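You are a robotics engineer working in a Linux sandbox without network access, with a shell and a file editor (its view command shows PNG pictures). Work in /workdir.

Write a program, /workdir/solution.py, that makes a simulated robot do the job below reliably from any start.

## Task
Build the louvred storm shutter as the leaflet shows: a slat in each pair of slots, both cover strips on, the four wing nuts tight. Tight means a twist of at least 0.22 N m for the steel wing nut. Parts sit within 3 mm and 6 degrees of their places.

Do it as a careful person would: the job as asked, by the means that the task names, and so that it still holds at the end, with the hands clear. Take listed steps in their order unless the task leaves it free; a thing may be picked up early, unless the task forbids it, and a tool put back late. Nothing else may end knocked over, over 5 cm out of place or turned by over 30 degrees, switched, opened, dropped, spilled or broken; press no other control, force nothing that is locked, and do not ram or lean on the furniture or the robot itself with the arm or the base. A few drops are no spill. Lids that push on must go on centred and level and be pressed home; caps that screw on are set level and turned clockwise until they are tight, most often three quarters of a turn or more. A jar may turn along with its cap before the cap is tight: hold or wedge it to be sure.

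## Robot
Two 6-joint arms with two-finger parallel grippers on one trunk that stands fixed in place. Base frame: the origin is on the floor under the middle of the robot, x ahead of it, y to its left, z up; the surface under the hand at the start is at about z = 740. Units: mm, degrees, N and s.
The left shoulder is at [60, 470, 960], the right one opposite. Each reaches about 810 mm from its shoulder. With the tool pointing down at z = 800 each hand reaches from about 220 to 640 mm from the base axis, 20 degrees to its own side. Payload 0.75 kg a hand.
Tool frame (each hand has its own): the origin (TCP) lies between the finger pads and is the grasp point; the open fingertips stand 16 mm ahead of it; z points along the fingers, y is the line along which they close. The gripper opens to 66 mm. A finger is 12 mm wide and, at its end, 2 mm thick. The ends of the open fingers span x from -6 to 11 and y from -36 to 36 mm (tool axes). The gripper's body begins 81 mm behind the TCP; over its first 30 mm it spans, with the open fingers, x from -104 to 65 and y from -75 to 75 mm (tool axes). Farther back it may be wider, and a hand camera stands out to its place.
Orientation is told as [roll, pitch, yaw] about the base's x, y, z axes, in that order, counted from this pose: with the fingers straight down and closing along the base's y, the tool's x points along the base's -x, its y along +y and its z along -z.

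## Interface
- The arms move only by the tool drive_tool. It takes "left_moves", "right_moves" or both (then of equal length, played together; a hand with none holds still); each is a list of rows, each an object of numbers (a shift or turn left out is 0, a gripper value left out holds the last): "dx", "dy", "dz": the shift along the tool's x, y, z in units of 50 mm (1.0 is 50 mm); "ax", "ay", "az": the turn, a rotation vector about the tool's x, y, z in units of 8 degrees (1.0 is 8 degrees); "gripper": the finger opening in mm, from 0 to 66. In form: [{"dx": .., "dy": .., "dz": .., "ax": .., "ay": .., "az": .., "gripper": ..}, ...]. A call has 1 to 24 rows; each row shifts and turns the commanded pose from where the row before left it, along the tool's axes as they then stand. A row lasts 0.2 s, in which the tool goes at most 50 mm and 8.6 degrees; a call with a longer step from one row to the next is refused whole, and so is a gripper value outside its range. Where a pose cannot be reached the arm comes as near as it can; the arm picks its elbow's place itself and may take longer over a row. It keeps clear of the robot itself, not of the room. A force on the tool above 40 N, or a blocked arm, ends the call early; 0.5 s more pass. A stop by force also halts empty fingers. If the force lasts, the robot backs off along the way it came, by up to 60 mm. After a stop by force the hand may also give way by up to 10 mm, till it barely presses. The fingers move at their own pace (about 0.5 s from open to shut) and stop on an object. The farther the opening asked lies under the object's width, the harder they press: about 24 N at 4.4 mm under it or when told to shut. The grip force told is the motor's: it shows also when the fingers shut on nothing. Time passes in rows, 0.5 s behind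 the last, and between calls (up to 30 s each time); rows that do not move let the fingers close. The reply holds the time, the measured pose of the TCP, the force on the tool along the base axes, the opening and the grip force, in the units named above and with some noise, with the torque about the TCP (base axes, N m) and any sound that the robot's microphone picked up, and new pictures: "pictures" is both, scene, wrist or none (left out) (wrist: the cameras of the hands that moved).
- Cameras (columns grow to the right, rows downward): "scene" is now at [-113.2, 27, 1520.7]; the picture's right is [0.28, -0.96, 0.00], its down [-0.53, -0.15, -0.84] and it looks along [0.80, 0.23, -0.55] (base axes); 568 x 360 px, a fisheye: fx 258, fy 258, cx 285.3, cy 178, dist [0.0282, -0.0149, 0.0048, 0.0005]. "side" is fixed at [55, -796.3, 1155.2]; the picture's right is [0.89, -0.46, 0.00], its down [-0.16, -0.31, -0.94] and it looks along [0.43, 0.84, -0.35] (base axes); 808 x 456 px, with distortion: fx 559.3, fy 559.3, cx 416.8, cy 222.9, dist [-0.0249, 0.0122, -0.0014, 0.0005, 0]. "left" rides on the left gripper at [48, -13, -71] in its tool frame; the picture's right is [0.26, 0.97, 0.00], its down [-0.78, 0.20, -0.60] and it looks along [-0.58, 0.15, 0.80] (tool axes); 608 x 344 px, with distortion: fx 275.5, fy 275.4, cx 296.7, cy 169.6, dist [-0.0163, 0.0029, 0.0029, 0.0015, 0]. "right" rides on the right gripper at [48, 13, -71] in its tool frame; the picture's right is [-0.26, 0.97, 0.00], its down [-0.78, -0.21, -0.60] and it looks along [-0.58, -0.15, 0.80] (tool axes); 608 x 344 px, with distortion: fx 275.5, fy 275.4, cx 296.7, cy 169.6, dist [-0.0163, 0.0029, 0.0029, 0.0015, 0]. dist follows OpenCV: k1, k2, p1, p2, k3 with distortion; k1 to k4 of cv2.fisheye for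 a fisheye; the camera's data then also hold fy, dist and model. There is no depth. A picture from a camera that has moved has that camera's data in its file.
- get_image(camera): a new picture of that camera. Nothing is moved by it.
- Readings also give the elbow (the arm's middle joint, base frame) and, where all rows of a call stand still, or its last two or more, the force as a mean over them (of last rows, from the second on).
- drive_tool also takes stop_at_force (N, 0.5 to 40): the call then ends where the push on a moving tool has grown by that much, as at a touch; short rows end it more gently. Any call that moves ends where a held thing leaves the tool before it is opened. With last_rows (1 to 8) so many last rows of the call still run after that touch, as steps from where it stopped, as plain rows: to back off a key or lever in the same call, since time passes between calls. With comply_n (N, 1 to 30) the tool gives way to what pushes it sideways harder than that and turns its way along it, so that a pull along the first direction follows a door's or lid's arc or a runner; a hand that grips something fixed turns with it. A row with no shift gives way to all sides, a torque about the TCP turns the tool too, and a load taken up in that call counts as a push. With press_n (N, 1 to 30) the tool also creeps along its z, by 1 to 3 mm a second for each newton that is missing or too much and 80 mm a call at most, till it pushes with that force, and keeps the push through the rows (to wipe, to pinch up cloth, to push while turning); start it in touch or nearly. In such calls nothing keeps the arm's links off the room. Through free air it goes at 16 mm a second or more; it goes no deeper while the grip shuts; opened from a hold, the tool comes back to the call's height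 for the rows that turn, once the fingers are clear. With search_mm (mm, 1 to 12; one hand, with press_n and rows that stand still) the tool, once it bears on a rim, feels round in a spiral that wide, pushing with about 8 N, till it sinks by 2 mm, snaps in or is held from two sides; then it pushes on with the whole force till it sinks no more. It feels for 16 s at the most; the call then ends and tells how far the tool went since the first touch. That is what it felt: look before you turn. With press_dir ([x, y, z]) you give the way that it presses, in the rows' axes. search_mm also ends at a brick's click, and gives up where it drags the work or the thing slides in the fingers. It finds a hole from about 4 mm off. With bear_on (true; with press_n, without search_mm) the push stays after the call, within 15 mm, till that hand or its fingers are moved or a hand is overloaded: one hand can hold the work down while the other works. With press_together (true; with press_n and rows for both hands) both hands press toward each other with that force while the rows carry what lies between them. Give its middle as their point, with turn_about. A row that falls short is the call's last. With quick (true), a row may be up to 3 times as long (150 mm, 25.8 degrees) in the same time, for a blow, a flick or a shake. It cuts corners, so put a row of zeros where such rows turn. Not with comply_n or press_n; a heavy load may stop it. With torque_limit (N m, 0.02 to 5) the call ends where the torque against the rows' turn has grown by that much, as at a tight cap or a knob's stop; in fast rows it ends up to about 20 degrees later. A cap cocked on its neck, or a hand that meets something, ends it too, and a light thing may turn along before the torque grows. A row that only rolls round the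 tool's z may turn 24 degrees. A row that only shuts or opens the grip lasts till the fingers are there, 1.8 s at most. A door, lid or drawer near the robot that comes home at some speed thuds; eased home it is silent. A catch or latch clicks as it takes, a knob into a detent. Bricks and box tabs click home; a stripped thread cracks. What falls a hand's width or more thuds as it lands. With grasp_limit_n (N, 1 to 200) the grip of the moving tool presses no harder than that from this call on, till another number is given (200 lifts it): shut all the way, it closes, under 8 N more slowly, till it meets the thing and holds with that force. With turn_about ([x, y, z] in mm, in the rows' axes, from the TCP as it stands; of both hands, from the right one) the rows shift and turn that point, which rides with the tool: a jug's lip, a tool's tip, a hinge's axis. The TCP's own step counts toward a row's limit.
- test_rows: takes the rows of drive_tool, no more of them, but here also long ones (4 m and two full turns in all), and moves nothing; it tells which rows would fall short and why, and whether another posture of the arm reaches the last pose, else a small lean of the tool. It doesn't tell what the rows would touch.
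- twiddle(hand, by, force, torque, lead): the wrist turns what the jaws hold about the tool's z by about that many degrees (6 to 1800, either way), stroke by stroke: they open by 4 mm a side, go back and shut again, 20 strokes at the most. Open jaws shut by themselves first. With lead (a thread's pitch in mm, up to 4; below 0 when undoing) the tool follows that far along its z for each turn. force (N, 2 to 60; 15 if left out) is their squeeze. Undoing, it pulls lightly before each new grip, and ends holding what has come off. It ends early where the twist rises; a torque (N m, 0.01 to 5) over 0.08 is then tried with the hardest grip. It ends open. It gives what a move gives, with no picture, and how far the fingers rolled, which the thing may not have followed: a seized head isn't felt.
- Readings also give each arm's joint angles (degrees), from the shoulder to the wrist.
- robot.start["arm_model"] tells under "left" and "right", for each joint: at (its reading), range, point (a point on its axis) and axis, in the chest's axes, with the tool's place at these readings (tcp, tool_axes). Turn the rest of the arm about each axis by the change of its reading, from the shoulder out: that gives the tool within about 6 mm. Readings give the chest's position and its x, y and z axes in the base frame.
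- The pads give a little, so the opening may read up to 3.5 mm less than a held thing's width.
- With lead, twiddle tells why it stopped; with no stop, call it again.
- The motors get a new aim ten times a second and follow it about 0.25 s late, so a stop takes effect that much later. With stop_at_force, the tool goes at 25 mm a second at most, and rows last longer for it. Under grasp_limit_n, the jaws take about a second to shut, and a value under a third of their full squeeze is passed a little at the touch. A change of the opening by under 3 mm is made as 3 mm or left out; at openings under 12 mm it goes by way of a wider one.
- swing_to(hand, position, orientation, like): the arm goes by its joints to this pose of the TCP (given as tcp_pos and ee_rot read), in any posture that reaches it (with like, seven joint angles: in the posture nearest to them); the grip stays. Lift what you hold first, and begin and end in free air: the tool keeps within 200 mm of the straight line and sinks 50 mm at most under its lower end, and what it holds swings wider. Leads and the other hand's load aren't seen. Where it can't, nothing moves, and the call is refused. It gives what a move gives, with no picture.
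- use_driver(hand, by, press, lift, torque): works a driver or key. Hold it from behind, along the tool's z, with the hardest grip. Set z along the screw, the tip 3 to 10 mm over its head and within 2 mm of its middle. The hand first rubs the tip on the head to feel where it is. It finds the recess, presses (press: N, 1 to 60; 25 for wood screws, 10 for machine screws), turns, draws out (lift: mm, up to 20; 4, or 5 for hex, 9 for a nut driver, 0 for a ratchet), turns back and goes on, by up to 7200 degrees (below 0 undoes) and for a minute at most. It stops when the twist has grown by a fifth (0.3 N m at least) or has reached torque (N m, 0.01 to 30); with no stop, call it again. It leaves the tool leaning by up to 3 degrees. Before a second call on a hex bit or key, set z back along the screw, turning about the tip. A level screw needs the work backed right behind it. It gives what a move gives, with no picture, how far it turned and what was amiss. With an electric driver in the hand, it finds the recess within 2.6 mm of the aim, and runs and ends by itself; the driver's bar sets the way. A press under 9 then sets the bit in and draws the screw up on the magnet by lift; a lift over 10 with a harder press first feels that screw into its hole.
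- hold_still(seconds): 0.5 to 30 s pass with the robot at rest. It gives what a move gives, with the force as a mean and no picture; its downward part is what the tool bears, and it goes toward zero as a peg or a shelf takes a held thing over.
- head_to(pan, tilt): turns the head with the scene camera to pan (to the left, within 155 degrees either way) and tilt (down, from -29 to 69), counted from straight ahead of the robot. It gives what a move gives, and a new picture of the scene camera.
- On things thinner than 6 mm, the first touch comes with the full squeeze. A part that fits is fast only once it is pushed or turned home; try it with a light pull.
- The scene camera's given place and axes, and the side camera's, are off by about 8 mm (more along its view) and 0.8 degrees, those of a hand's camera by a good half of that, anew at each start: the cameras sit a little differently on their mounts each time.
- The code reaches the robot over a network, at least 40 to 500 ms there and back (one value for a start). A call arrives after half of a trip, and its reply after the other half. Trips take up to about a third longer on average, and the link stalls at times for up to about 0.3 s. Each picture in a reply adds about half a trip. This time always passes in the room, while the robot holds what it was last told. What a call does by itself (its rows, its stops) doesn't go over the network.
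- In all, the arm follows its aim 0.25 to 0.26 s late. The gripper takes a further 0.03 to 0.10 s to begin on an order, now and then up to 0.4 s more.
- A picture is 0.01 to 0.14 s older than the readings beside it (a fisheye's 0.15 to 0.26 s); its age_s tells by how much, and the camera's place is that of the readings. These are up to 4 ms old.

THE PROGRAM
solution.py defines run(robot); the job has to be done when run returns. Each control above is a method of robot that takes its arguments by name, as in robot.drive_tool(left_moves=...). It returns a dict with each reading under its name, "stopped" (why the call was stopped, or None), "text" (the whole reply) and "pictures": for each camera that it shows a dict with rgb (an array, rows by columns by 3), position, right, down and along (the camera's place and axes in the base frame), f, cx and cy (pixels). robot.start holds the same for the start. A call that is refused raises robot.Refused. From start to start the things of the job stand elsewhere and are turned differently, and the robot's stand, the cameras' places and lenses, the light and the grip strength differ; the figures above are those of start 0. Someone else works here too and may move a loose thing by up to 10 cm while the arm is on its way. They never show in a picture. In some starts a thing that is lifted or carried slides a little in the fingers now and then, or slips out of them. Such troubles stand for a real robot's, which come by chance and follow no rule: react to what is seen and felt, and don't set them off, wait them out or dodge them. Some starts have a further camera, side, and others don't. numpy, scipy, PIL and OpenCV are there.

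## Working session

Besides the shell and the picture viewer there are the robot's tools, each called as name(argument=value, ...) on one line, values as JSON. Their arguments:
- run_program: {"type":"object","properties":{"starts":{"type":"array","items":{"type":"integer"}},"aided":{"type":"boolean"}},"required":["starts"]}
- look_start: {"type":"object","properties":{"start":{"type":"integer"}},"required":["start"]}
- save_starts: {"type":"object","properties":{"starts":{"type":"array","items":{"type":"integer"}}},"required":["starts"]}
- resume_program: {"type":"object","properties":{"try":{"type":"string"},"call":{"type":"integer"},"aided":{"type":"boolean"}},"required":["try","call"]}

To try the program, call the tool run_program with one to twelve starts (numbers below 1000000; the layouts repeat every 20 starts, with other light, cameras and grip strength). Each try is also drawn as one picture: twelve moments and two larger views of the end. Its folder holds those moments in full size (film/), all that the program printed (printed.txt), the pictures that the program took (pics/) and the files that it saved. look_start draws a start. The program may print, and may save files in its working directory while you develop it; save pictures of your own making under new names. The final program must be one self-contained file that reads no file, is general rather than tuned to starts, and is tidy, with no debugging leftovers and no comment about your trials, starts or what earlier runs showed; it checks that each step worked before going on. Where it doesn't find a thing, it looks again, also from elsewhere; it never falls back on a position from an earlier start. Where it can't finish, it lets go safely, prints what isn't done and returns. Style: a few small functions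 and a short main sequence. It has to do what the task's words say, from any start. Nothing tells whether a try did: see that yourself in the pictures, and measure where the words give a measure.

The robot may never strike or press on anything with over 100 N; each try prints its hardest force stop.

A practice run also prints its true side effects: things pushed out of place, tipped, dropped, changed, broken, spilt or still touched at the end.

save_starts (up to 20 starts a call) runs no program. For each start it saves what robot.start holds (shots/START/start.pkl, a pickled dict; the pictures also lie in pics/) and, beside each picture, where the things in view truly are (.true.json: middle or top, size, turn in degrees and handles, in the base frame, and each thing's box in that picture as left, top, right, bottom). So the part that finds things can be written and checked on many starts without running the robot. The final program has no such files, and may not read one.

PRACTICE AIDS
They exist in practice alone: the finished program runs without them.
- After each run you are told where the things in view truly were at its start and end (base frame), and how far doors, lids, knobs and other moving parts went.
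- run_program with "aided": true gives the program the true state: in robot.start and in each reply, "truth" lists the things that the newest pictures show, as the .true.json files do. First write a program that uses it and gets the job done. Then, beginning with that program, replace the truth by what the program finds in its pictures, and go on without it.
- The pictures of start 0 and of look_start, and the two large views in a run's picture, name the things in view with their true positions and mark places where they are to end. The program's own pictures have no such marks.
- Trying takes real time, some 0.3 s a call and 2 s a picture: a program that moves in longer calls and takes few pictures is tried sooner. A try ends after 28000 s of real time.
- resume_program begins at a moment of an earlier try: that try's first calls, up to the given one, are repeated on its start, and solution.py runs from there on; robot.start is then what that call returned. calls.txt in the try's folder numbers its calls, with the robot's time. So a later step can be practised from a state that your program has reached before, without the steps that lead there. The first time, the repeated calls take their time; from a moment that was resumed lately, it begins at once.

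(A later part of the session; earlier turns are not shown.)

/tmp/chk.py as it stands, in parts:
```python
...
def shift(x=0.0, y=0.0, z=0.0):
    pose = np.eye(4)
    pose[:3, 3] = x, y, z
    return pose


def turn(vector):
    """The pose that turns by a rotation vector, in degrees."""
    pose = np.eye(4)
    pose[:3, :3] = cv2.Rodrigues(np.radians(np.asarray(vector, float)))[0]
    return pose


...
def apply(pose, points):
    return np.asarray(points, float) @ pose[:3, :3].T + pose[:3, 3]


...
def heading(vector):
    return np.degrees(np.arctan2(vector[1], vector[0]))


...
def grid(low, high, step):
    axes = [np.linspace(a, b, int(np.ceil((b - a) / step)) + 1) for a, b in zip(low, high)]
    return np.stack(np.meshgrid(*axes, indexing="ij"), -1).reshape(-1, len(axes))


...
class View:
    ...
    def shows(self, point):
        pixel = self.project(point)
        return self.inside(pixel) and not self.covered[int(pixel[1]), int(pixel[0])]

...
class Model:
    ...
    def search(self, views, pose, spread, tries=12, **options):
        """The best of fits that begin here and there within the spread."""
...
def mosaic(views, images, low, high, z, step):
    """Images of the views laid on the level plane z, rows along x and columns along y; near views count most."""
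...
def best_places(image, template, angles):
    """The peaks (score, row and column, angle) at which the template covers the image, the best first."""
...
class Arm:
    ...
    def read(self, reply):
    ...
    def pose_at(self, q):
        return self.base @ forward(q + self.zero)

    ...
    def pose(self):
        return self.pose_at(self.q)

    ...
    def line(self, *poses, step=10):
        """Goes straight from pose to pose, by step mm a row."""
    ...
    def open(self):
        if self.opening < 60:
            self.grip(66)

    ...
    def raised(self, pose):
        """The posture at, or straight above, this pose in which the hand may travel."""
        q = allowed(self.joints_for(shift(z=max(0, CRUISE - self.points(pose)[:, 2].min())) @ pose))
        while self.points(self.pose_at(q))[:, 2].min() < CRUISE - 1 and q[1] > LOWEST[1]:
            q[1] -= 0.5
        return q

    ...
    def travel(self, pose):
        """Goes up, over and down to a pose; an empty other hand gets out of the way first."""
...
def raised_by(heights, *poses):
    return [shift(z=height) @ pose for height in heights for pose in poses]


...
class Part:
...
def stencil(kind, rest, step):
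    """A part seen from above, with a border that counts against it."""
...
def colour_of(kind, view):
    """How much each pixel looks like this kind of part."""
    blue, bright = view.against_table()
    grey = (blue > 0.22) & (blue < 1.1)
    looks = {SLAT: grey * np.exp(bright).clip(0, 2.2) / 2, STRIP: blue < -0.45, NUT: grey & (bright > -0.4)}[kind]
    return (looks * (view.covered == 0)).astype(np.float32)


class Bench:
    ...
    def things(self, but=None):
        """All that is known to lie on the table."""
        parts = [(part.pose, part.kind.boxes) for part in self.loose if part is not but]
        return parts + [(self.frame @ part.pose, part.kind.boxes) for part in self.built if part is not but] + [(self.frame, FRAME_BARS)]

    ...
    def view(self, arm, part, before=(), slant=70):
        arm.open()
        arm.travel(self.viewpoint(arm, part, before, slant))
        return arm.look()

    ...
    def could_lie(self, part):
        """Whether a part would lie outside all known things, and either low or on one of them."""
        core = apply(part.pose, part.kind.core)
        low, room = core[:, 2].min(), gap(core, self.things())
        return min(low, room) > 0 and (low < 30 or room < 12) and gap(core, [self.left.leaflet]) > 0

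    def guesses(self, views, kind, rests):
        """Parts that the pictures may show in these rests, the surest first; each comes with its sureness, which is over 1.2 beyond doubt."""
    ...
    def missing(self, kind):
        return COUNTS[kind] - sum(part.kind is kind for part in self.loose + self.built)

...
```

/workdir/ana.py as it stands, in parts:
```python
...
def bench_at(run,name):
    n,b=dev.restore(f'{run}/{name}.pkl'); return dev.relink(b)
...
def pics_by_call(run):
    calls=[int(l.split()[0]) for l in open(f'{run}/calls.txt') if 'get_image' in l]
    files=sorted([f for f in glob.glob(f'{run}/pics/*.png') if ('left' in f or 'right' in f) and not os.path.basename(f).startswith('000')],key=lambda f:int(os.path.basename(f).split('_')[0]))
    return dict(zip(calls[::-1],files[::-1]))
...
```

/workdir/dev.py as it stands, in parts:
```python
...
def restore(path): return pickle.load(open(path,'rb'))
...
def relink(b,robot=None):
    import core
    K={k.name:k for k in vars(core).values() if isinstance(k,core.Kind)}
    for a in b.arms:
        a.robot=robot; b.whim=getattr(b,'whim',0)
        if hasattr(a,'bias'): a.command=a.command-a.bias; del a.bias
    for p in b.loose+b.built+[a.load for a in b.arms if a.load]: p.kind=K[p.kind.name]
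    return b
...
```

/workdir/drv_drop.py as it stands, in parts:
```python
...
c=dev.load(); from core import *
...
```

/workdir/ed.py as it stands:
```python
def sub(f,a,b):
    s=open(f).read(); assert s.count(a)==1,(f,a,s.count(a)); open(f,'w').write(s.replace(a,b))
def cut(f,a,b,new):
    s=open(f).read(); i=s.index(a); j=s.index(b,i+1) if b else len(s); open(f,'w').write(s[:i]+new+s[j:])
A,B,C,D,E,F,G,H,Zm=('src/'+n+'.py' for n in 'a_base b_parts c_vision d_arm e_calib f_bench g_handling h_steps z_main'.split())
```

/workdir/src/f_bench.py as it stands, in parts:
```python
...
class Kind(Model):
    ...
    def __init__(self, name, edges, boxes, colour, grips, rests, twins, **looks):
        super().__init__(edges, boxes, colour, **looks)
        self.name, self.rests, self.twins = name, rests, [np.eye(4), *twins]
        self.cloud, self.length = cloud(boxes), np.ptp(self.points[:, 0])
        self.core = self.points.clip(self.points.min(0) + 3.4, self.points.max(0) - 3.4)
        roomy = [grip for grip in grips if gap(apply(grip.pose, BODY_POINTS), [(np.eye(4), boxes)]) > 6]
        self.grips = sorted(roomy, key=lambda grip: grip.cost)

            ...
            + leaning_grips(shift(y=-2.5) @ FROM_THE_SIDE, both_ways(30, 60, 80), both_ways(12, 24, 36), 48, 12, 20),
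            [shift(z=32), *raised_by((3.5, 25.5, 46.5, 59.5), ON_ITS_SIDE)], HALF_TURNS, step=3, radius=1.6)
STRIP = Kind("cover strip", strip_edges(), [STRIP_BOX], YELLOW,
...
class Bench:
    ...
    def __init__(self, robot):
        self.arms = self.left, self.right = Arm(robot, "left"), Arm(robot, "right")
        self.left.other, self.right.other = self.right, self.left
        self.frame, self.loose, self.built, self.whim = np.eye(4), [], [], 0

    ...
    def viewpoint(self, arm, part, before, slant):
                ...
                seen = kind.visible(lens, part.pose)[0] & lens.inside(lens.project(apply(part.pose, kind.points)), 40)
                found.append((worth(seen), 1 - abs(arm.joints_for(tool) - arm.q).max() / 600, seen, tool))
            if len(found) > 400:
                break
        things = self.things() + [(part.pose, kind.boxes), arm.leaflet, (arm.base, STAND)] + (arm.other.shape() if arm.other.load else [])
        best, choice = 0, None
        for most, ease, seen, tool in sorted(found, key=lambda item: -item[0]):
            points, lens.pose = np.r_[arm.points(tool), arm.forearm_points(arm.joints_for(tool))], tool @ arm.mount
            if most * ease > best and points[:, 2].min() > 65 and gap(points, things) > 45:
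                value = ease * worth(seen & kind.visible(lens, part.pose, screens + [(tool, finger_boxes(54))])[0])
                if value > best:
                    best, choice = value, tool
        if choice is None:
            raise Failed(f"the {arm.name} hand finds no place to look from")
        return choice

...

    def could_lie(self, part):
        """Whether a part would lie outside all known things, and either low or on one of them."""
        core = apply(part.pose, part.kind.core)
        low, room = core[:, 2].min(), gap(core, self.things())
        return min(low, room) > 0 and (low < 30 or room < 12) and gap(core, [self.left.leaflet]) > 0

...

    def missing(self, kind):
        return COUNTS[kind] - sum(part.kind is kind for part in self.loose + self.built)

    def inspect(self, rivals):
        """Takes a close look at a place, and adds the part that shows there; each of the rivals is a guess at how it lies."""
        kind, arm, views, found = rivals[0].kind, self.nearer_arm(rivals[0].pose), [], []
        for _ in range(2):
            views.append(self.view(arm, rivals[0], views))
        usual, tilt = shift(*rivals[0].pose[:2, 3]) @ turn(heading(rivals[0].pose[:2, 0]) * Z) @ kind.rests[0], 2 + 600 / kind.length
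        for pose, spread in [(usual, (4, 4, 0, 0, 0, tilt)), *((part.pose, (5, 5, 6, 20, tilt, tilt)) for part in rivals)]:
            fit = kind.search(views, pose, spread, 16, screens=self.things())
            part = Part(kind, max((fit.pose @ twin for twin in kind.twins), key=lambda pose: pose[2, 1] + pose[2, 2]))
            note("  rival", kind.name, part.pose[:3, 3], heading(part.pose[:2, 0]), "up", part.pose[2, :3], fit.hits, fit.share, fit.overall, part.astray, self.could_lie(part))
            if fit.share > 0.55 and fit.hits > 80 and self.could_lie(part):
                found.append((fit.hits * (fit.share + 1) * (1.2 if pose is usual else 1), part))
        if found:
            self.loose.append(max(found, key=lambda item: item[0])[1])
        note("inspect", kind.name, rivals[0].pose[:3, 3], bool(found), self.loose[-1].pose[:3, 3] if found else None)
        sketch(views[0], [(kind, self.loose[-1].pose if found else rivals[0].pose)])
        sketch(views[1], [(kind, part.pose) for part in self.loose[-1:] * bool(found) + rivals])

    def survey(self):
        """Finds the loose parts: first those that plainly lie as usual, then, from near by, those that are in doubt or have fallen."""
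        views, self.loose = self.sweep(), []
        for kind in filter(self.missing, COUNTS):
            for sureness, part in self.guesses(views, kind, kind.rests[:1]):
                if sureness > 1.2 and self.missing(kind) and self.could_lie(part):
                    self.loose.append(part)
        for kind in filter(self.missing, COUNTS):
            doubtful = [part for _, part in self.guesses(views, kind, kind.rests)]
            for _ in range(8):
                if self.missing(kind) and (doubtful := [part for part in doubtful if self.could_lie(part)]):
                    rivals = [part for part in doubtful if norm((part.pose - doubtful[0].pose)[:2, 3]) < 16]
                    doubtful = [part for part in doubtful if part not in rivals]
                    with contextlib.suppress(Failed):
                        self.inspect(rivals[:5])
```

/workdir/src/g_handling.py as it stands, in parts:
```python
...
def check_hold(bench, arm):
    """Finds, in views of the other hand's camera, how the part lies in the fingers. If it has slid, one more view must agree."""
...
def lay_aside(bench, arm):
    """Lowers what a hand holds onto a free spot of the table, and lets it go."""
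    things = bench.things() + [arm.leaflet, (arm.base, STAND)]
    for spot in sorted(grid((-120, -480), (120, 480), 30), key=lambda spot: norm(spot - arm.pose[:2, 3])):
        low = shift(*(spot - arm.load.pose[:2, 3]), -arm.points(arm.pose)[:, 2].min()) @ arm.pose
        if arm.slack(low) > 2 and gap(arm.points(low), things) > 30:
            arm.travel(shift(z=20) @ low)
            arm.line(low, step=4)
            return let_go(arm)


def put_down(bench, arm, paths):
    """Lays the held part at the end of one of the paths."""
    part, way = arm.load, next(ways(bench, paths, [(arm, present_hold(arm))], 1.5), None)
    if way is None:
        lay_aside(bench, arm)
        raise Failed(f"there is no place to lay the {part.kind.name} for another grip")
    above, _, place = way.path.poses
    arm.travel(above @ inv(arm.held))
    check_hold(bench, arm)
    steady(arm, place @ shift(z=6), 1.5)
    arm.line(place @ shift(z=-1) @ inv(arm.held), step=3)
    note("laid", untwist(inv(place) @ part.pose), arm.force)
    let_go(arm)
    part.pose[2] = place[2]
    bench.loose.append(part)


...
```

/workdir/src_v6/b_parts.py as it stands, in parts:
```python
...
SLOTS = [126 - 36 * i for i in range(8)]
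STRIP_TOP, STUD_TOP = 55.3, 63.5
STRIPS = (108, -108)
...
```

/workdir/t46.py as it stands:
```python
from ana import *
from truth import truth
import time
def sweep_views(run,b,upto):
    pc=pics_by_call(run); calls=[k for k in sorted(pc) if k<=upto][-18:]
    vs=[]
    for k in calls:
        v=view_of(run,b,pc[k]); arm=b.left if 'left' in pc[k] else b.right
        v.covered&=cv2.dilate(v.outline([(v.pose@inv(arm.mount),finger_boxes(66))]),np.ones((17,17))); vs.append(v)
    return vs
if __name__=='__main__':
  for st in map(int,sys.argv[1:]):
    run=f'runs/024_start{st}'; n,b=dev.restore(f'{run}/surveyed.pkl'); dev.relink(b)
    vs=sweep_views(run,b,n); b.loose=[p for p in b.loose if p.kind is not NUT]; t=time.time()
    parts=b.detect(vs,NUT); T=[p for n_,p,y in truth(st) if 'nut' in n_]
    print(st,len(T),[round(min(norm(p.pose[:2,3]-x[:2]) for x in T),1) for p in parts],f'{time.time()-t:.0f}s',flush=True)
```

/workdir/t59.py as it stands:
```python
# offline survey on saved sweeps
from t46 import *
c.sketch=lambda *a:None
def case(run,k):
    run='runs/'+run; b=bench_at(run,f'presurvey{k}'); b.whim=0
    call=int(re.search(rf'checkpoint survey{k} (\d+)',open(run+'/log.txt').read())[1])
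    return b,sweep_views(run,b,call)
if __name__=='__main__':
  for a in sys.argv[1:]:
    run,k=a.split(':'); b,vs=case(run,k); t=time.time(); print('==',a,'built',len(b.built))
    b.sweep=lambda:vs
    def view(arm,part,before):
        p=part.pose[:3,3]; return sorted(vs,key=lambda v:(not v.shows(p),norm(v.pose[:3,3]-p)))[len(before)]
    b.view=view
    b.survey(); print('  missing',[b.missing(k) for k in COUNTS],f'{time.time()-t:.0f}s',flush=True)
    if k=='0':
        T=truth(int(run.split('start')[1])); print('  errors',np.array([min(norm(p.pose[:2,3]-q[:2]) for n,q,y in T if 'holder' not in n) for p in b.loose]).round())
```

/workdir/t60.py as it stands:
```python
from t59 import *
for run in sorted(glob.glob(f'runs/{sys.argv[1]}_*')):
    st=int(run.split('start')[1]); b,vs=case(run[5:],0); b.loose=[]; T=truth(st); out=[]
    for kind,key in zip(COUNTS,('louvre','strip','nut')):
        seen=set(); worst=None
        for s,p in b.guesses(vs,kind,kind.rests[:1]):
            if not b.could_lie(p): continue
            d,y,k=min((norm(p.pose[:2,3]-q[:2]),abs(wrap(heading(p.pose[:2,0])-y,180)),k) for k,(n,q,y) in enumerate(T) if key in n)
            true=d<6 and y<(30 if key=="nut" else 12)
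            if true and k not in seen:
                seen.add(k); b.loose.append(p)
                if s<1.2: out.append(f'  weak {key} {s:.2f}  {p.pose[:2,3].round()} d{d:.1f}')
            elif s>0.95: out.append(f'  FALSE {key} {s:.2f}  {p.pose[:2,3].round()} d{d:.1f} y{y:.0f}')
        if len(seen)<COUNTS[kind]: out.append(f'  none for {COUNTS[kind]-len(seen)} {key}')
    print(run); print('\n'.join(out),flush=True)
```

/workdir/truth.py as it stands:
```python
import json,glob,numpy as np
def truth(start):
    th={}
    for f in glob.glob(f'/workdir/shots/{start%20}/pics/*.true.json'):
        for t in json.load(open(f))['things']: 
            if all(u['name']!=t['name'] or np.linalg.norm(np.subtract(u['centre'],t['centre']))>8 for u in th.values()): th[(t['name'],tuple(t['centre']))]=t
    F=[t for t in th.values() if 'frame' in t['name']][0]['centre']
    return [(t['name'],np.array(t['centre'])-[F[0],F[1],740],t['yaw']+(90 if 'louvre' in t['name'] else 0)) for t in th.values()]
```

View /workdir/v/a.png

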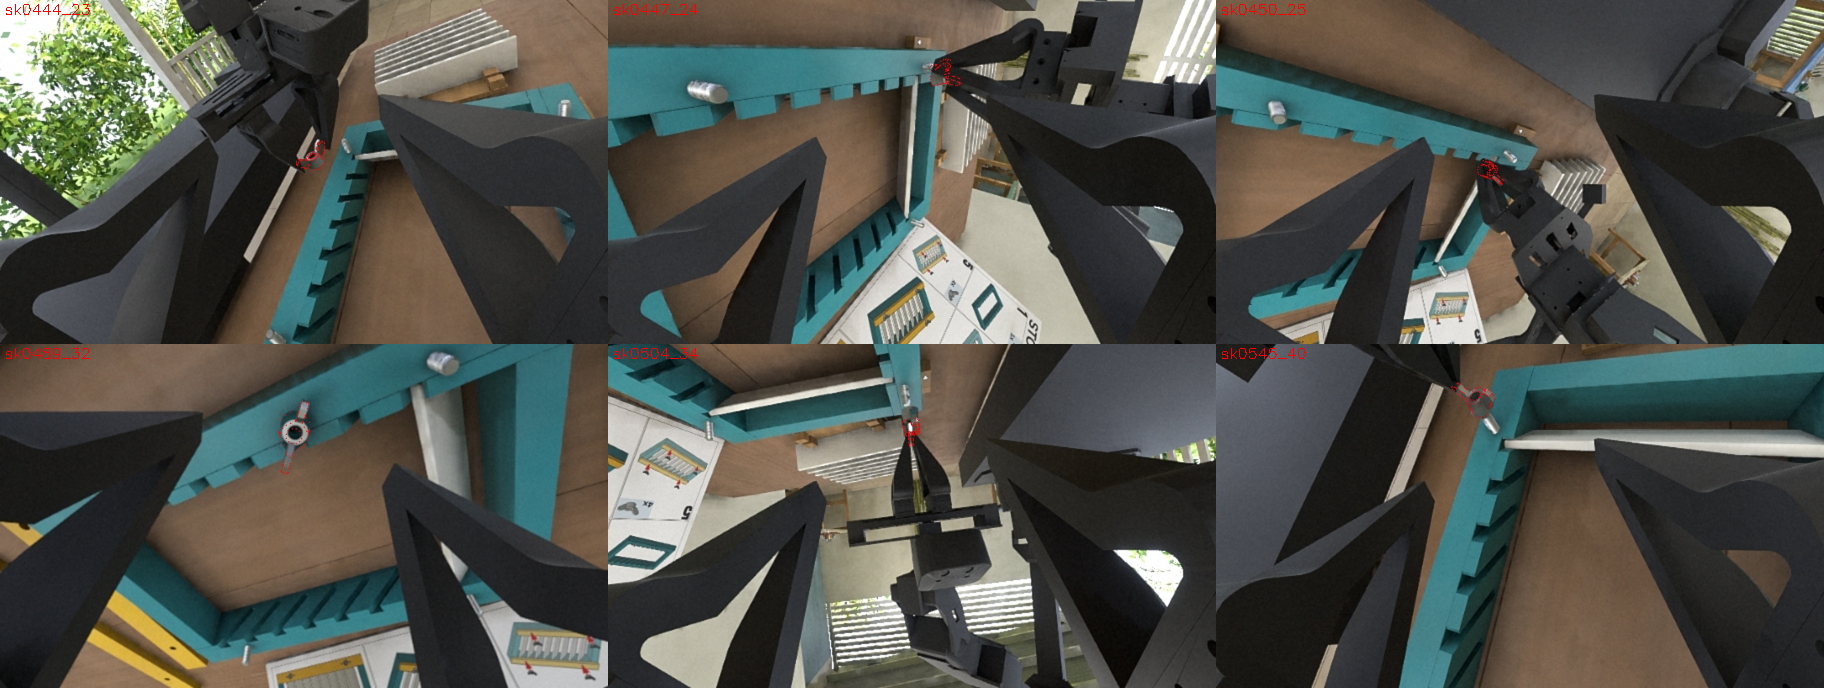

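```bash
cd /workdir && grep -h -A12 holder shots/1/pics/*scene.true.json | tr -d ' \n' | cut -c1-300; echo; cat > t62.py <<'E'
from t46 import *
c.sketch=lambda *a:None
run='runs/038_start21'; b=bench_at(run,'presurvey2'); n,_=dev.restore(run+'/presurvey2.pkl')
pc=pics_by_call(run); calls=[k for k in sorted(pc) if k>n][:18]
vs=sweep_views(run,b,calls[-1]); b.loose=bench_at(run,'survey2').loose
low, high, step = np.array([max(b.left.base[0, 3] + 100, -290), -650]), (400, 630), 2
col=[colour_of(SLAT,v) for v in vs]; ims=[]
for rest in SLAT.rests:
    h=np.percentile(apply(rest, SLAT.points)[:, 2], 70); im=mosaic(vs,col,low,high,h,step); ims.append(im[::-1,::-1][100:,100:500])
    pk=best_places(im,stencil(SLAT,rest,step),range(-90,90,2)); print('h',h)
    for i,(s,cell,yaw) in enumerate(pk[:150]):
        p=Part(SLAT,shift(*(low+step*cell))@turn(yaw*Z)@rest)
        if norm(p.pose[:2,3]-(-8,109))<40: print('  ',i,round(s,2),p.pose[:3,3],yaw,b.could_lie(p))
for i,(s,p) in enumerate(b.guesses(vs,SLAT,SLAT.rests)[:40]):
    print(i,round(s,2),p.pose[:3,3].round(),round(heading(p.pose[:2,0])),p.pose[2,:3].round(2),b.could_lie(p))
cv2.imwrite('v/a.png',np.vstack([np.hstack(ims[:3]),np.hstack(ims[2:])])*230)
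E
export OMP_NUM_THREADS=1 OPENBLAS_NUM_THREADS=1; python t62.py
```

```text
{"time_s":0.0,"things":[{"name":"whitelouvreslat","centre":[443.0,564.0,772.0],"size":[7.0,198.0,48.0],"yaw":-58.0,"tilt":0,"foot_top_z":[748.0,796.0],"box":[236,71,242,113]},{"name":"whitelouvreslat","centre":[458.0,541.0,772.0],"size":[7.0,198.0,48.0],"yaw":-58.0,"tilt":0,"foot_top_z":[748.0,796.0

h 56.0
   16 0.3 [-30.5  86.   32. ] 2.0 False
   17 0.3 [-30.5 122.   32. ] -2.0 False
   61 0.23 [ 23.5 120.   32. ] -2.0 False
h 6.999999999999998
   1 0.55 [ 1.5 92.   3.5] -2.0 False
   3 0.53 [-24.5  92.    3.5] -2.0 False
h 29.0
   0 0.65 [-28.5 100.   25.5] -6.0 False
   1 0.63 [-4.5 98.  25.5] -6.0 False
h 50.0
   0 0.69 [-30.5 100.   46.5] -2.0 True
h 63.0
   0 0.63 [-32.5 102.   59.5] -2.0 False
0 0.9 [-248.  534.   19.] -90 [-0.03  1.    0.02] True
1 0.7 [187. -51.  32.] -90 [ 0. -0.  1.] True
2 0.65 [ 94. 314.  53.] 32 [0.01 1.   0.02] False
3 0.63 [-29. 100.  44.] -2 [-0.01  1.    0.07] False
4 0.55 [187.  84.  32.] -89 [ 0. -0.  1.] True
5 0.51 [-255.  204.   -7.] -90 [0.04 1.   0.07] False
6 0.48 [ 56. 375.  54.] 32 [0.01 1.   0.08] False
7 0.47 [187.  65.  32.] -90 [-0. -0.  1.] True
8 0.43 [105. 311.   3.] 32 [ 0.02  1.   -0.  ] True
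9 0.42 [-256.  111.   -1.] -91 [0.08 1.   0.05] False
10 0.41 [ 36. 404.  60.] 34 [-0.05  1.    0.03] False
11 0.41 [ 81. 403.   4.] 32 [ 0.  1. -0.] True
12 0.4 [ 22. 427.  62.] 31 [-0.03  1.    0.02] True
13 0.35 [-257. -263.    1.] -90 [-0.03  1.    0.01] False
14 0.31 [111. 421.  58.] -58 [0.   1.   0.04] True
15 0.31 [ 97. 444.  59.] -58 [-0.01  1.    0.05] True
16 0.29 [-257. -231.    1.] -90 [-0.01  1.    0.01] False
17 0.29 [124. 401.  59.] -58 [0.01 1.   0.04] True
18 0.29 [-257. -131.   -5.] -90 [-0.01  1.    0.04] False
19 0.28 [  9. 447.  59.] 33 [ 0.    1.   -0.01] True
20 0.28 [ 52. 388.   7.] 34 [-0.06  1.    0.07] False
21 0.26 [ 63. 428.   8.] 32 [-0.01  1.    0.03] False
22 0.24 [173. -66.  32.] -89 [0. 0. 1.] True
23 0.24 [ 36. 412.  10.] 32 [-0.01  1.   -0.02] False
24 0.24 [-259. -235.   23.] -90 [-0.02  1.    0.01] True
25 0.22 [-259. -180.   22.] 90 [-0.01  1.   -0.02] True
26 0.21 [186. 136.  32.] -89 [ 0. -0.  1.] True
27 0.2 [-27. 352.  59.] -61 [0.05 1.   0.03] False
28 0.2 [-255.  535.   -2.] -90 [-0.    0.98  0.2 ] False
29 0.19 [-257. -398.   -7.] -90 [-0.01  1.    0.07] False
30 0.19 [-96.  35.  47.] 77 [0.02 1.   0.03] True
31 0.17 [  2. 465.   4.] 38 [-0.02  1.    0.  ] True
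32 0.16 [-257. -334.   -3.] -90 [-0.04  1.    0.06] False
33 0.13 [-248.  200.   25.] -90 [0. 1. 0.] True
34 0.12 [-257.  -35.    4.] -90 [ 0.  1. -0.] True
35 0.12 [ 14. 450.   4.] 26 [-0.02  1.    0.02] True
36 0.11 [-252. -326.   26.] -89 [0.01 1.   0.02] True
37 0.1 [-257.  -17.    3.] -90 [-0.01  1.   -0.  ] True
38 0.09 [-256.   97.   -0.] -91 [0.08 1.   0.03] False
39 0.09 [ 87. 464.  57.] -60 [0.04 1.   0.03] False[ WARN:0@16.244] global loadsave.cpp:1063 imwrite_ Unsupported depth image for selected encoder is fallbacked to CV_8U.
```

View /workdir/v/a.png

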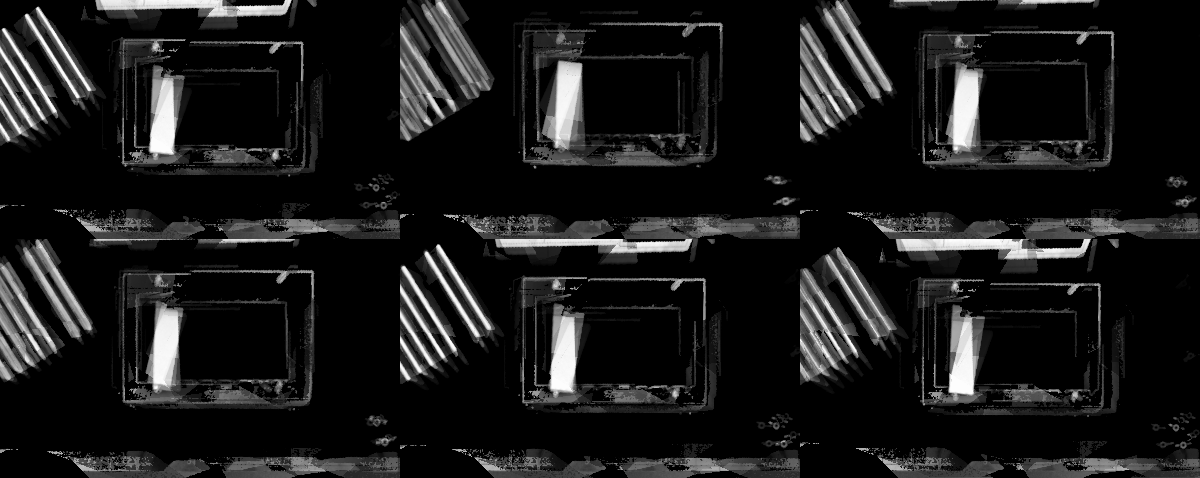

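```bash
cd /workdir && cat > e7.py <<'E'
from ed import *
cut(F,'    def could_lie(self','    def missing(','''    def could_lie(self, part, points):
        """Whether these points of a part would lie outside all known things, and either low or near one of them."""
        points = apply(part.pose, points)
        low, room = points[:, 2].min(), gap(points, self.things())
        return low > -3 and room > 0 and (low < 30 or room < 12 + part.kind.length / 2 * (len(points) == 1)) and gap(points, [self.left.leaflet]) > 8

    def guesses(self, views, kind, rests):
        """Parts that the pictures may show in these rests, the surest first; each comes with its sureness, which is over 1.2 beyond doubt."""
        low, high, step = np.array([max(self.left.base[0, 3] + 100, -290), -650]), (400, 630), 2
        colours, found = [colour_of(kind, view) for view in views], []
        for rest in rests:
            image = mosaic(views, colours, low, high, np.percentile(apply(rest, kind.points)[:, 2], 70), step)
            peaks = best_places(image, stencil(kind, rest, step), range(-90, 90, 15 if kind is NUT else 2))
            peaks = [(score, Part(kind, shift(*(low + step * cell)) @ turn(yaw * Z) @ rest)) for score, cell, yaw in peaks[:150] if score > 0.15]
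            for score, part in [peak for peak in peaks if self.could_lie(peak[1], [kind.core.mean(0)])][:20 if rest is kind.rests[0] else 6]:
                place = part.pose[:3, 3]
                near = sorted(views, key=lambda view: (not view.shows(place), norm(view.pose[:3, 3] - place)))[:4]
                if part.astray:
                    fit = kind.search(near, part.pose, kind.tumble, 6, reaches=(10, 6, 4, 2.5, 2), screens=self.things())
                else:
                    fit = kind.fit(near, part.pose, (9, 9, 0, 0, 0, 8), (5, 3, 2.5, 2), self.things())
                signs, part = np.array([score / 0.4, fit.share / 0.55, fit.hits / 120]), Part(kind, fit.pose)
                found.append((signs.clip(0, 1).prod() * (1 + score * fit.share) * (1 if self.could_lie(part, kind.core) else 0.5), part))
        return sorted(found, key=lambda guess: -guess[0])

''')
sub(F,'''        self.core = self''','''        self.tumble = (6, 8, 8, 15, 2 + 1200 / self.length, 2 + 1200 / self.length)
        self.core = self''')
sub(F,'''        usual, tilt = shift(*rivals[0].pose[:2, 3]) @ turn(heading(rivals[0].pose[:2, 0]) * Z) @ kind.rests[0], 2 + 600 / kind.length
        for pose, spread in [(usual, (4, 4, 0, 0, 0, tilt)), *((part.pose, (5, 5, 6, 20, tilt, tilt)) for part in rivals)]:
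''','''        usual = shift(*rivals[0].pose[:2, 3]) @ turn(heading(rivals[0].pose[:2, 0]) * Z) @ kind.rests[0]
        for pose, spread in [(usual, (4, 4, 0, 0, 0, 1000 / kind.length)), *((part.pose, kind.tumble) for part in rivals)]:
''')
s=open(F).read().replace('self.could_lie(part))','self.could_lie(part, kind.core))').replace('self.could_lie(part):','self.could_lie(part, kind.core):'); open(F,'w').write(s)
sub(F,"if self.could_lie(part)]):","if self.could_lie(part, [kind.core.mean(0)])]):")
sub(F,"[shift(z=32), *raised_by","[*raised_by((32, 46), shift()), *raised_by")
sub(F,"points[:, 2].min() > 65 and gap","points[:, 2].min() > (40 if arm.other.load else 65) and gap")
sub(F,"self.frame, self.loose, self.built, self.whim = np.eye(4), [], [], 0","self.frame, self.loose, self.built, self.rack, self.whim = np.eye(4), [], [], [], 0")
sub(F,'''        for kind in filter(self.missing, COUNTS):
            doubtful''','''        self.rack = self.rack or [(part.pose, [RACK_BOX]) for part in self.loose if part.kind is SLAT]
        for kind in filter(self.missing, COUNTS):
            doubtful''')
sub(B,"STRIP_TOP, STUD_TOP =","RACK_BOX = ((-100, -30, -32), (100, 30, -10))\nSTRIP_TOP, STUD_TOP =")
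sub(G,'''    things = bench.things() + [arm.leaflet, (arm.base, STAND)]
    for spot in sorted(grid((-120, -480), (120, 480), 30)''','''    things = bench.things() + bench.rack + [(bench.frame, [((-126, -184, 0), (126, 184, STUD_TOP))]), arm.leaflet, (arm.base, STAND)]
    for spot in sorted(grid((-210, -540), (150, 540), 30)''')
sub(G,'''    above, _, place = way.path.poses
    arm.travel(above @ inv(arm.held))
    check_hold(bench, arm)
''','''    above, _, place = way.path.poses
    arm.travel(arm.pose_at(arm.raised(above @ inv(arm.held))))
    check_hold(bench, arm)
    arm.line(above @ inv(arm.held))
''')
sub('dev.py',"b.whim=getattr(b,'whim',0)","b.whim=getattr(b,'whim',0); b.rack=getattr(b,'rack',[])")
s=open('t60.py').read().replace('could_lie(p)','could_lie(p,kind.core)'); open('t60.py','w').write(s)
E
python e7.py; cat > t62.py <<'E'
from t46 import *
c.sketch=lambda *a:None
for a in sys.argv[1:]:
    run,k,ki=a.split(':'); run='runs/'+run; kind=list(COUNTS)[int(ki)]; b=bench_at(run,f'presurvey{k}'); n,_=dev.restore(run+f'/presurvey{k}.pkl')
    pc=pics_by_call(run); calls=[k for k in sorted(pc) if k>n][:18]
    vs=sweep_views(run,b,calls[-1]); b.loose=[]; t=time.time()
    for kk in filter(b.missing,COUNTS):
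        for s,p in b.guesses(vs,kk,kk.rests[:1]):
            if s>1.2 and b.missing(kk) and b.could_lie(p,kk.core): b.loose.append(p)
    print(a,'missing',[b.missing(k) for k in COUNTS],f'{time.time()-t:.0f}s'); t=time.time()
    G=[g for g in b.guesses(vs,kind,kind.rests) if b.could_lie(g[1],[kind.core.mean(0)])]
    for i in range(4):
        if not G: break
        s,p=G[0]; r=[g for g in G if norm((g[1].pose-p.pose)[:2,3])<16]; G=[g for g in G if g not in r]
        print('  ',round(s,2),len(r),p.pose[:3,3].round(),round(heading(p.pose[:2,0])),p.pose[2,:3].round(2),b.could_lie(p,kind.core))
    print(f'   {time.time()-t:.0f}s',flush=True)
E
export OMP_NUM_THREADS=1 OPENBLAS_NUM_THREADS=1; (python t62.py 038_start21:2:0 038_start21:1:0 038_start23:1:0 038_start23:1:2 038_start25:1:0 035_start53:1:0 034_start35:0:0 > o1.txt 2>&1 &  python t62.py 034_start34:4:2 034_start38:0:0 035_start54:1:1 035_start46:0:2 035_start59:0:2 034_start22:0:0 034_start34:0:2 > o2.txt 2>&1; wait); cat o1.txt o2.txt
```

```text
038_start21:2:0 missing [8, 0, 0] 4s
   1.54 6 [-16.  98.  35.] -6 [-0.33  0.94 -0.01] True
   0.7 1 [187. -51.  32.] -90 [ 0. -0.  1.] True
   0.55 3 [187.  84.  32.] -89 [ 0. -0.  1.] True
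   0.51 1 [102. 308.   7.] 32 [0.04 1.   0.04] True
   18s
038_start21:1:0 missing [8, 0, 0] 4s
   0.7 3 [186. -49.  32.] 88 [-0. -0.  1.] True
   0.57 1 [210.  80.  58.] -87 [-0.05  0.64 -0.77] False
   0.48 2 [177.  81.  38.] -94 [ 0.15 -0.23  0.96] True
   0.47 2 [164. -62.  41.] -82 [-0.13  0.01  0.99] True
   18s
038_start23:1:0 missing [7, 0, 1] 4s
   1.66 1 [-61. 319.  32.] -8 [0. 0. 1.] True
   1.62 3 [-57. 346.  32.] -8 [0. 0. 1.] True
   1.56 5 [-53. 373.  32.] -8 [-0.  0.  1.] True
   1.55 6 [-74. 274.  45.] -7 [ 0.   -0.01  1.  ] True
   18s
038_start23:1:2 missing [7, 0, 1] 4s
   1.59 3 [  63. -403.   10.] -146 [ 0.24  0.95 -0.21] True
   0.8 3 [-109. -420.   -0.] -52 [-0. -0.  1.] False
   0.79 2 [-132. -482.   -0.] 30 [ 0. -0.  1.] False
   0.75 3 [ -21. -413.   -0.] 51 [-0.  0.  1.] False
   16s
038_start25:1:0 missing [6, 0, 1] 4s
   1.73 4 [ 58. 328.  32.] 33 [-0.  0.  1.] True
   1.68 3 [ 73. 305.  32.] 33 [0. 0. 1.] True
   1.6 3 [ 33. 355.  47.] 30 [0. 0. 1.] True
   1.41 3 [ 28. 373.  32.] 33 [ 0. -0.  1.] True
   18s
035_start53:1:0 missing [2, 0, 0] 4s
   1.91 2 [-70. 359.  26.] 22 [ 0.01  0.99 -0.12] True
   0.47 2 [-2. 68. 56.] -7 [-0.04  0.96 -0.29] True
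   0.45 2 [-248.   10.   45.] -90 [0.02 0.53 0.85] True
   0.44 1 [ -11. -187.   32.] 1 [-0. -0.  1.] True
   20s
034_start35:0:0 missing [7, 0, 0] 4s
   1.71 4 [-99. 310.  32.] -11 [0. 0. 1.] True
   1.63 2 [-83. 389.  32.] -11 [-0. -0.  1.] True
   1.5 6 [-93. 336.  32.] -11 [-0.  0.  1.] True
   1.48 3 [-88. 363.  32.] -11 [-0.  0.  1.] True
   18s
034_start34:4:2 missing [0, 0, 3] 1s
   1.53 3 [ -43. -422.    8.] 176 [ 0.21  0.95 -0.21] True
   0.76 3 [ 276. -355.   13.] 45 [-0.06  0.96 -0.26] True
   0.43 1 [109. 120.  55.] -34 [ 0.12 -0.02  0.99] False
   0.41 2 [ -44. -149.   46.] -36 [0.29 0.22 0.93] True
   14s
034_start38:0:0 missing [5, 1, 1] 3s
   1.78 5 [-72. 313.  32.] -4 [0. 0. 1.] True
   1.6 3 [-69. 340.  32.] -5 [-0.  0.  1.] True
   1.54 5 [-67. 367.  32.] -5 [-0.  0.  1.] True
   1.53 2 [-65. 394.  32.] -5 [-0. -0.  1.] True
   16s
035_start54:1:1 missing [0, 1, 1] 2s
   1.8 3 [ 18. -14.  45.] 89 [-0. -0.  1.] True
   0.94 3 [ -42. -318.   32.] 0 [0.08 0.4  0.91] True
   0.57 2 [ 11. -65.  54.] 86 [-0.07  0.01  1.  ] True
   0.47 3 [  -6. -324.   13.] 0 [ 0.   -0.58  0.82] False
   13s
035_start46:0:2 missing [7, 0, 1] 4s
   0.87 2 [ 251. -363.   12.] 88 [ 0.01  0.93 -0.36] True
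   0.82 1 [ 101. -107.   50.] -22 [-0.27  0.92  0.29] True
   0.79 3 [  14. -517.   -0.] 61 [0. 0. 1.] False
   0.74 2 [ 105. -496.   -0.] 51 [-0. -0.  1.] False
   17s
035_start59:0:2 missing [8, 0, 1] 4s
   1.11 2 [  57. -422.   -0.] -89 [ 0. -0.  1.] True
   0.74 2 [-177. -496.   -0.] -73 [-0. -0.  1.] False
   0.73 3 [ -26. -419.   -0.] -36 [ 0. -0.  1.] False
   0.69 5 [ 79. 191.  50.] 5 [ 0.57 -0.01  0.82] True
   15s
034_start22:0:0 missing [8, 0, 0] 4s
   1.32 5 [-71. 272.  33.] -12 [-0.07  0.01  1.  ] True
   0.52 1 [174. -68.  45.] 82 [-0.05 -0.17  0.98] True
   0.43 1 [-41. 270.  -2.] -13 [0.05 0.97 0.24] False
   0.41 1 [-26. 419.  22.] -11 [ 0.    0.99 -0.11] True
   18s
034_start34:0:2 missing [8, 0, 1] 4s
   0.9 1 [ 117. -118.   55.] -58 [ 0.06  0.85 -0.52] True
   0.83 3 [ -56. -414.   -0.] -11 [0. 0. 1.] False
   0.81 3 [  40. -371.   -0.] 10 [-0. -0.  1.] False
   0.78 4 [  93. -198.   38.] 6 [-0.14  0.25  0.96] True
   15s
```

```bash
cd /workdir && cat > e8.py <<'E'
from ed import *
cut(F,'    def could_lie(self','    def guesses(','''    def could_lie(self, part, firmly=1.0):
        """Whether a part would lie low or on something, with this share of its core outside all known things."""
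        core, things = apply(part.pose, part.kind.core), self.things()
        inner = firmly * core + (1 - firmly) * core.mean(0)
        return inner[:, 2].min() > -3 and gap(inner, things) > 0 and gap(core, [self.left.leaflet]) > 8 and (core[:, 2].min() < 30 or gap(core, things) < 12)

''')
s=open(F).read().replace(', [kind.core.mean(0)])',', 0.35)').replace('(part, kind.core)','(part)'); open(F,'w').write(s)
for f in ('t60.py','t62.py'):
    s=open(f).read().replace(',kind.core)',')').replace(',kk.core)',')').replace('[kind.core.mean(0)]','0.35'); open(f,'w').write(s)
E
python e8.py; export OMP_NUM_THREADS=1 OPENBLAS_NUM_THREADS=1; (python t62.py 038_start21:2:0 038_start21:1:0 038_start23:1:0 038_start23:1:2 038_start25:1:0 035_start53:1:0 034_start35:0:0 > o1.txt 2>&1 &  python t62.py 034_start34:4:2 034_start38:0:0 035_start54:1:1 035_start46:0:2 035_start59:0:2 034_start22:0:0 034_start34:0:2 > o2.txt 2>&1; wait); cat o1.txt o2.txt | grep -v "^   [0-9]*s"
```

```text
038_start21:2:0 missing [1, 0, 0] 4s
   1.54 5 [-16.  98.  35.] -6 [-0.33  0.94 -0.01] True
   0.7 1 [187. -51.  32.] -90 [ 0. -0.  1.] True
   0.55 1 [187.  84.  32.] -89 [ 0. -0.  1.] True
   0.47 1 [187.  65.  32.] -90 [-0. -0.  1.] True
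038_start21:1:0 missing [1, 0, 0] 4s
   1.62 5 [ 76. 350.  40.] 31 [ 0.1  -0.1   0.99] True
   0.7 3 [186. -49.  32.] 88 [-0. -0.  1.] True
   0.63 1 [ 271. -650.   51.] -2 [-0.08 -0.13  0.99] True
   0.47 1 [164. -62.  41.] -82 [-0.13  0.01  0.99] True
038_start23:1:0 missing [1, 0, 1] 4s
   1.55 5 [-74. 274.  45.] -7 [ 0.   -0.01  1.  ] True
   0.79 1 [-253.  517.    4.] -90 [-0.    0.95  0.31] True
   0.52 1 [ 279. -660.   27.] 1 [ 0.02 -0.39  0.92] True
   0.39 1 [-261.  -77.   27.] -90 [0.06 1.   0.01] True
038_start23:1:2 missing [1, 0, 1] 4s
   1.59 3 [  63. -403.   10.] -146 [ 0.24  0.95 -0.21] True
   0.53 2 [ 112. -121.   45.] -59 [0.36 0.37 0.86] True
   0.28 2 [148. -79.  -0.] -90 [0. 0. 1.] True
   0.27 2 [148. -18.  -0.] -90 [0. 0. 1.] True
038_start25:1:0 missing [1, 0, 1] 4s
   1.65 2 [ 33. 355.  47.] 30 [0. 0. 1.] True
   0.45 1 [ 26. 372.  60.] 30 [0.03 1.   0.05] True
   0.37 1 [104. 378.  62.] -56 [-0.04  1.   -0.01] True
   0.35 1 [  1. 412.  57.] 33 [ 0.    0.99 -0.14] False
035_start53:1:0 missing [1, 0, 0] 4s
   1.91 3 [-70. 359.  26.] 22 [ 0.01  0.99 -0.12] True
   0.47 1 [-2. 68. 56.] -7 [-0.04  0.96 -0.29] True
   0.45 1 [-66. 342.  40.] 23 [ 0.11 -0.11  0.99] True
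   0.44 1 [ -11. -187.   32.] 1 [-0. -0.  1.] True
034_start35:0:0 missing [0, 0, 0] 4s
   0.44 2 [-68. 458.  44.] -11 [0.   1.   0.08] False
   0.32 2 [-81. 400.  50.] -12 [0.03 0.98 0.19] False
   0.27 1 [ 227. -137.   47.] -90 [-0.03  0.08  1.  ] True
   0.2 1 [-79. 423.  63.] -11 [0.   0.93 0.36] False
034_start34:4:2 missing [0, 0, 3] 1s
   1.53 3 [ -43. -422.    8.] 176 [ 0.21  0.95 -0.21] True
   0.76 3 [ 276. -355.   13.] 45 [-0.06  0.96 -0.26] True
   0.36 1 [  84. -203.   63.] 137 [ 0.44  0.88 -0.2 ] True
   0.36 2 [-125. -205.   70.] 161 [ 0.4   0.85 -0.36] True
034_start38:0:0 missing [0, 1, 1] 4s
   0.65 1 [181.  -5.  48.] -69 [-0.06  0.02  1.  ] True
   0.41 1 [171.  56.  32.] -76 [ 0. -0.  1.] True
   0.28 2 [148. 144.  32.] -76 [ 0. -0.  1.] True
   0.25 1 [-77. 239.  61.] -5 [-0.02  0.98  0.21] False
035_start54:1:1 missing [0, 1, 1] 2s
   1.8 1 [ 18. -14.  45.] 89 [-0. -0.  1.] True
   0.45 1 [  15. -154.   45.] 88 [-0.01 -0.    1.  ] True
   0.41 1 [ -18. -304.   31.] 0 [ 0.01  0.99 -0.13] True
035_start46:0:2 missing [0, 0, 1] 4s
   0.87 2 [ 251. -363.   12.] 88 [ 0.01  0.93 -0.36] True
   0.82 2 [ 101. -107.   50.] -22 [-0.27  0.92  0.29] True
   0.64 2 [ 72. 192.  40.] 8 [0.48 0.12 0.87] True
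   0.59 2 [ -98. -124.   43.] -6 [-0.02  0.18  0.98] True
035_start59:0:2 missing [0, 0, 1] 4s
   1.11 3 [  57. -422.   -0.] -89 [ 0. -0.  1.] True
   0.6 2 [ 63. 197.  34.] 15 [ 0.02 -0.03  1.  ] True
   0.34 3 [ 88. 352.  53.] 34 [0.16 0.21 0.96] True
   0.32 2 [ 74. 385.  67.] 19 [-0.02  0.96 -0.27] True
034_start22:0:0 missing [1, 0, 0] 4s
   1.33 4 [-68. 271.  31.] -11 [0. 0. 1.] True
   0.52 1 [174. -68.  45.] 82 [-0.05 -0.17  0.98] True
   0.4 1 [ 18. 353.  62.] 78 [-0.01  1.   -0.02] True
   0.33 1 [ 251. -168.   33.] -3 [-0.13 -0.15  0.98] True
034_start34:0:2 missing [0, 0, 1] 5s
   0.9 1 [ 117. -118.   55.] -58 [ 0.06  0.85 -0.52] True
   0.78 2 [  93. -198.   38.] 6 [-0.14  0.25  0.96] True
   0.74 3 [ 270. -361.   11.] 62 [ 0.48  0.84 -0.26] True
   0.39 1 [127. 124.  56.] -56 [ 0.21  0.95 -0.25] True
```

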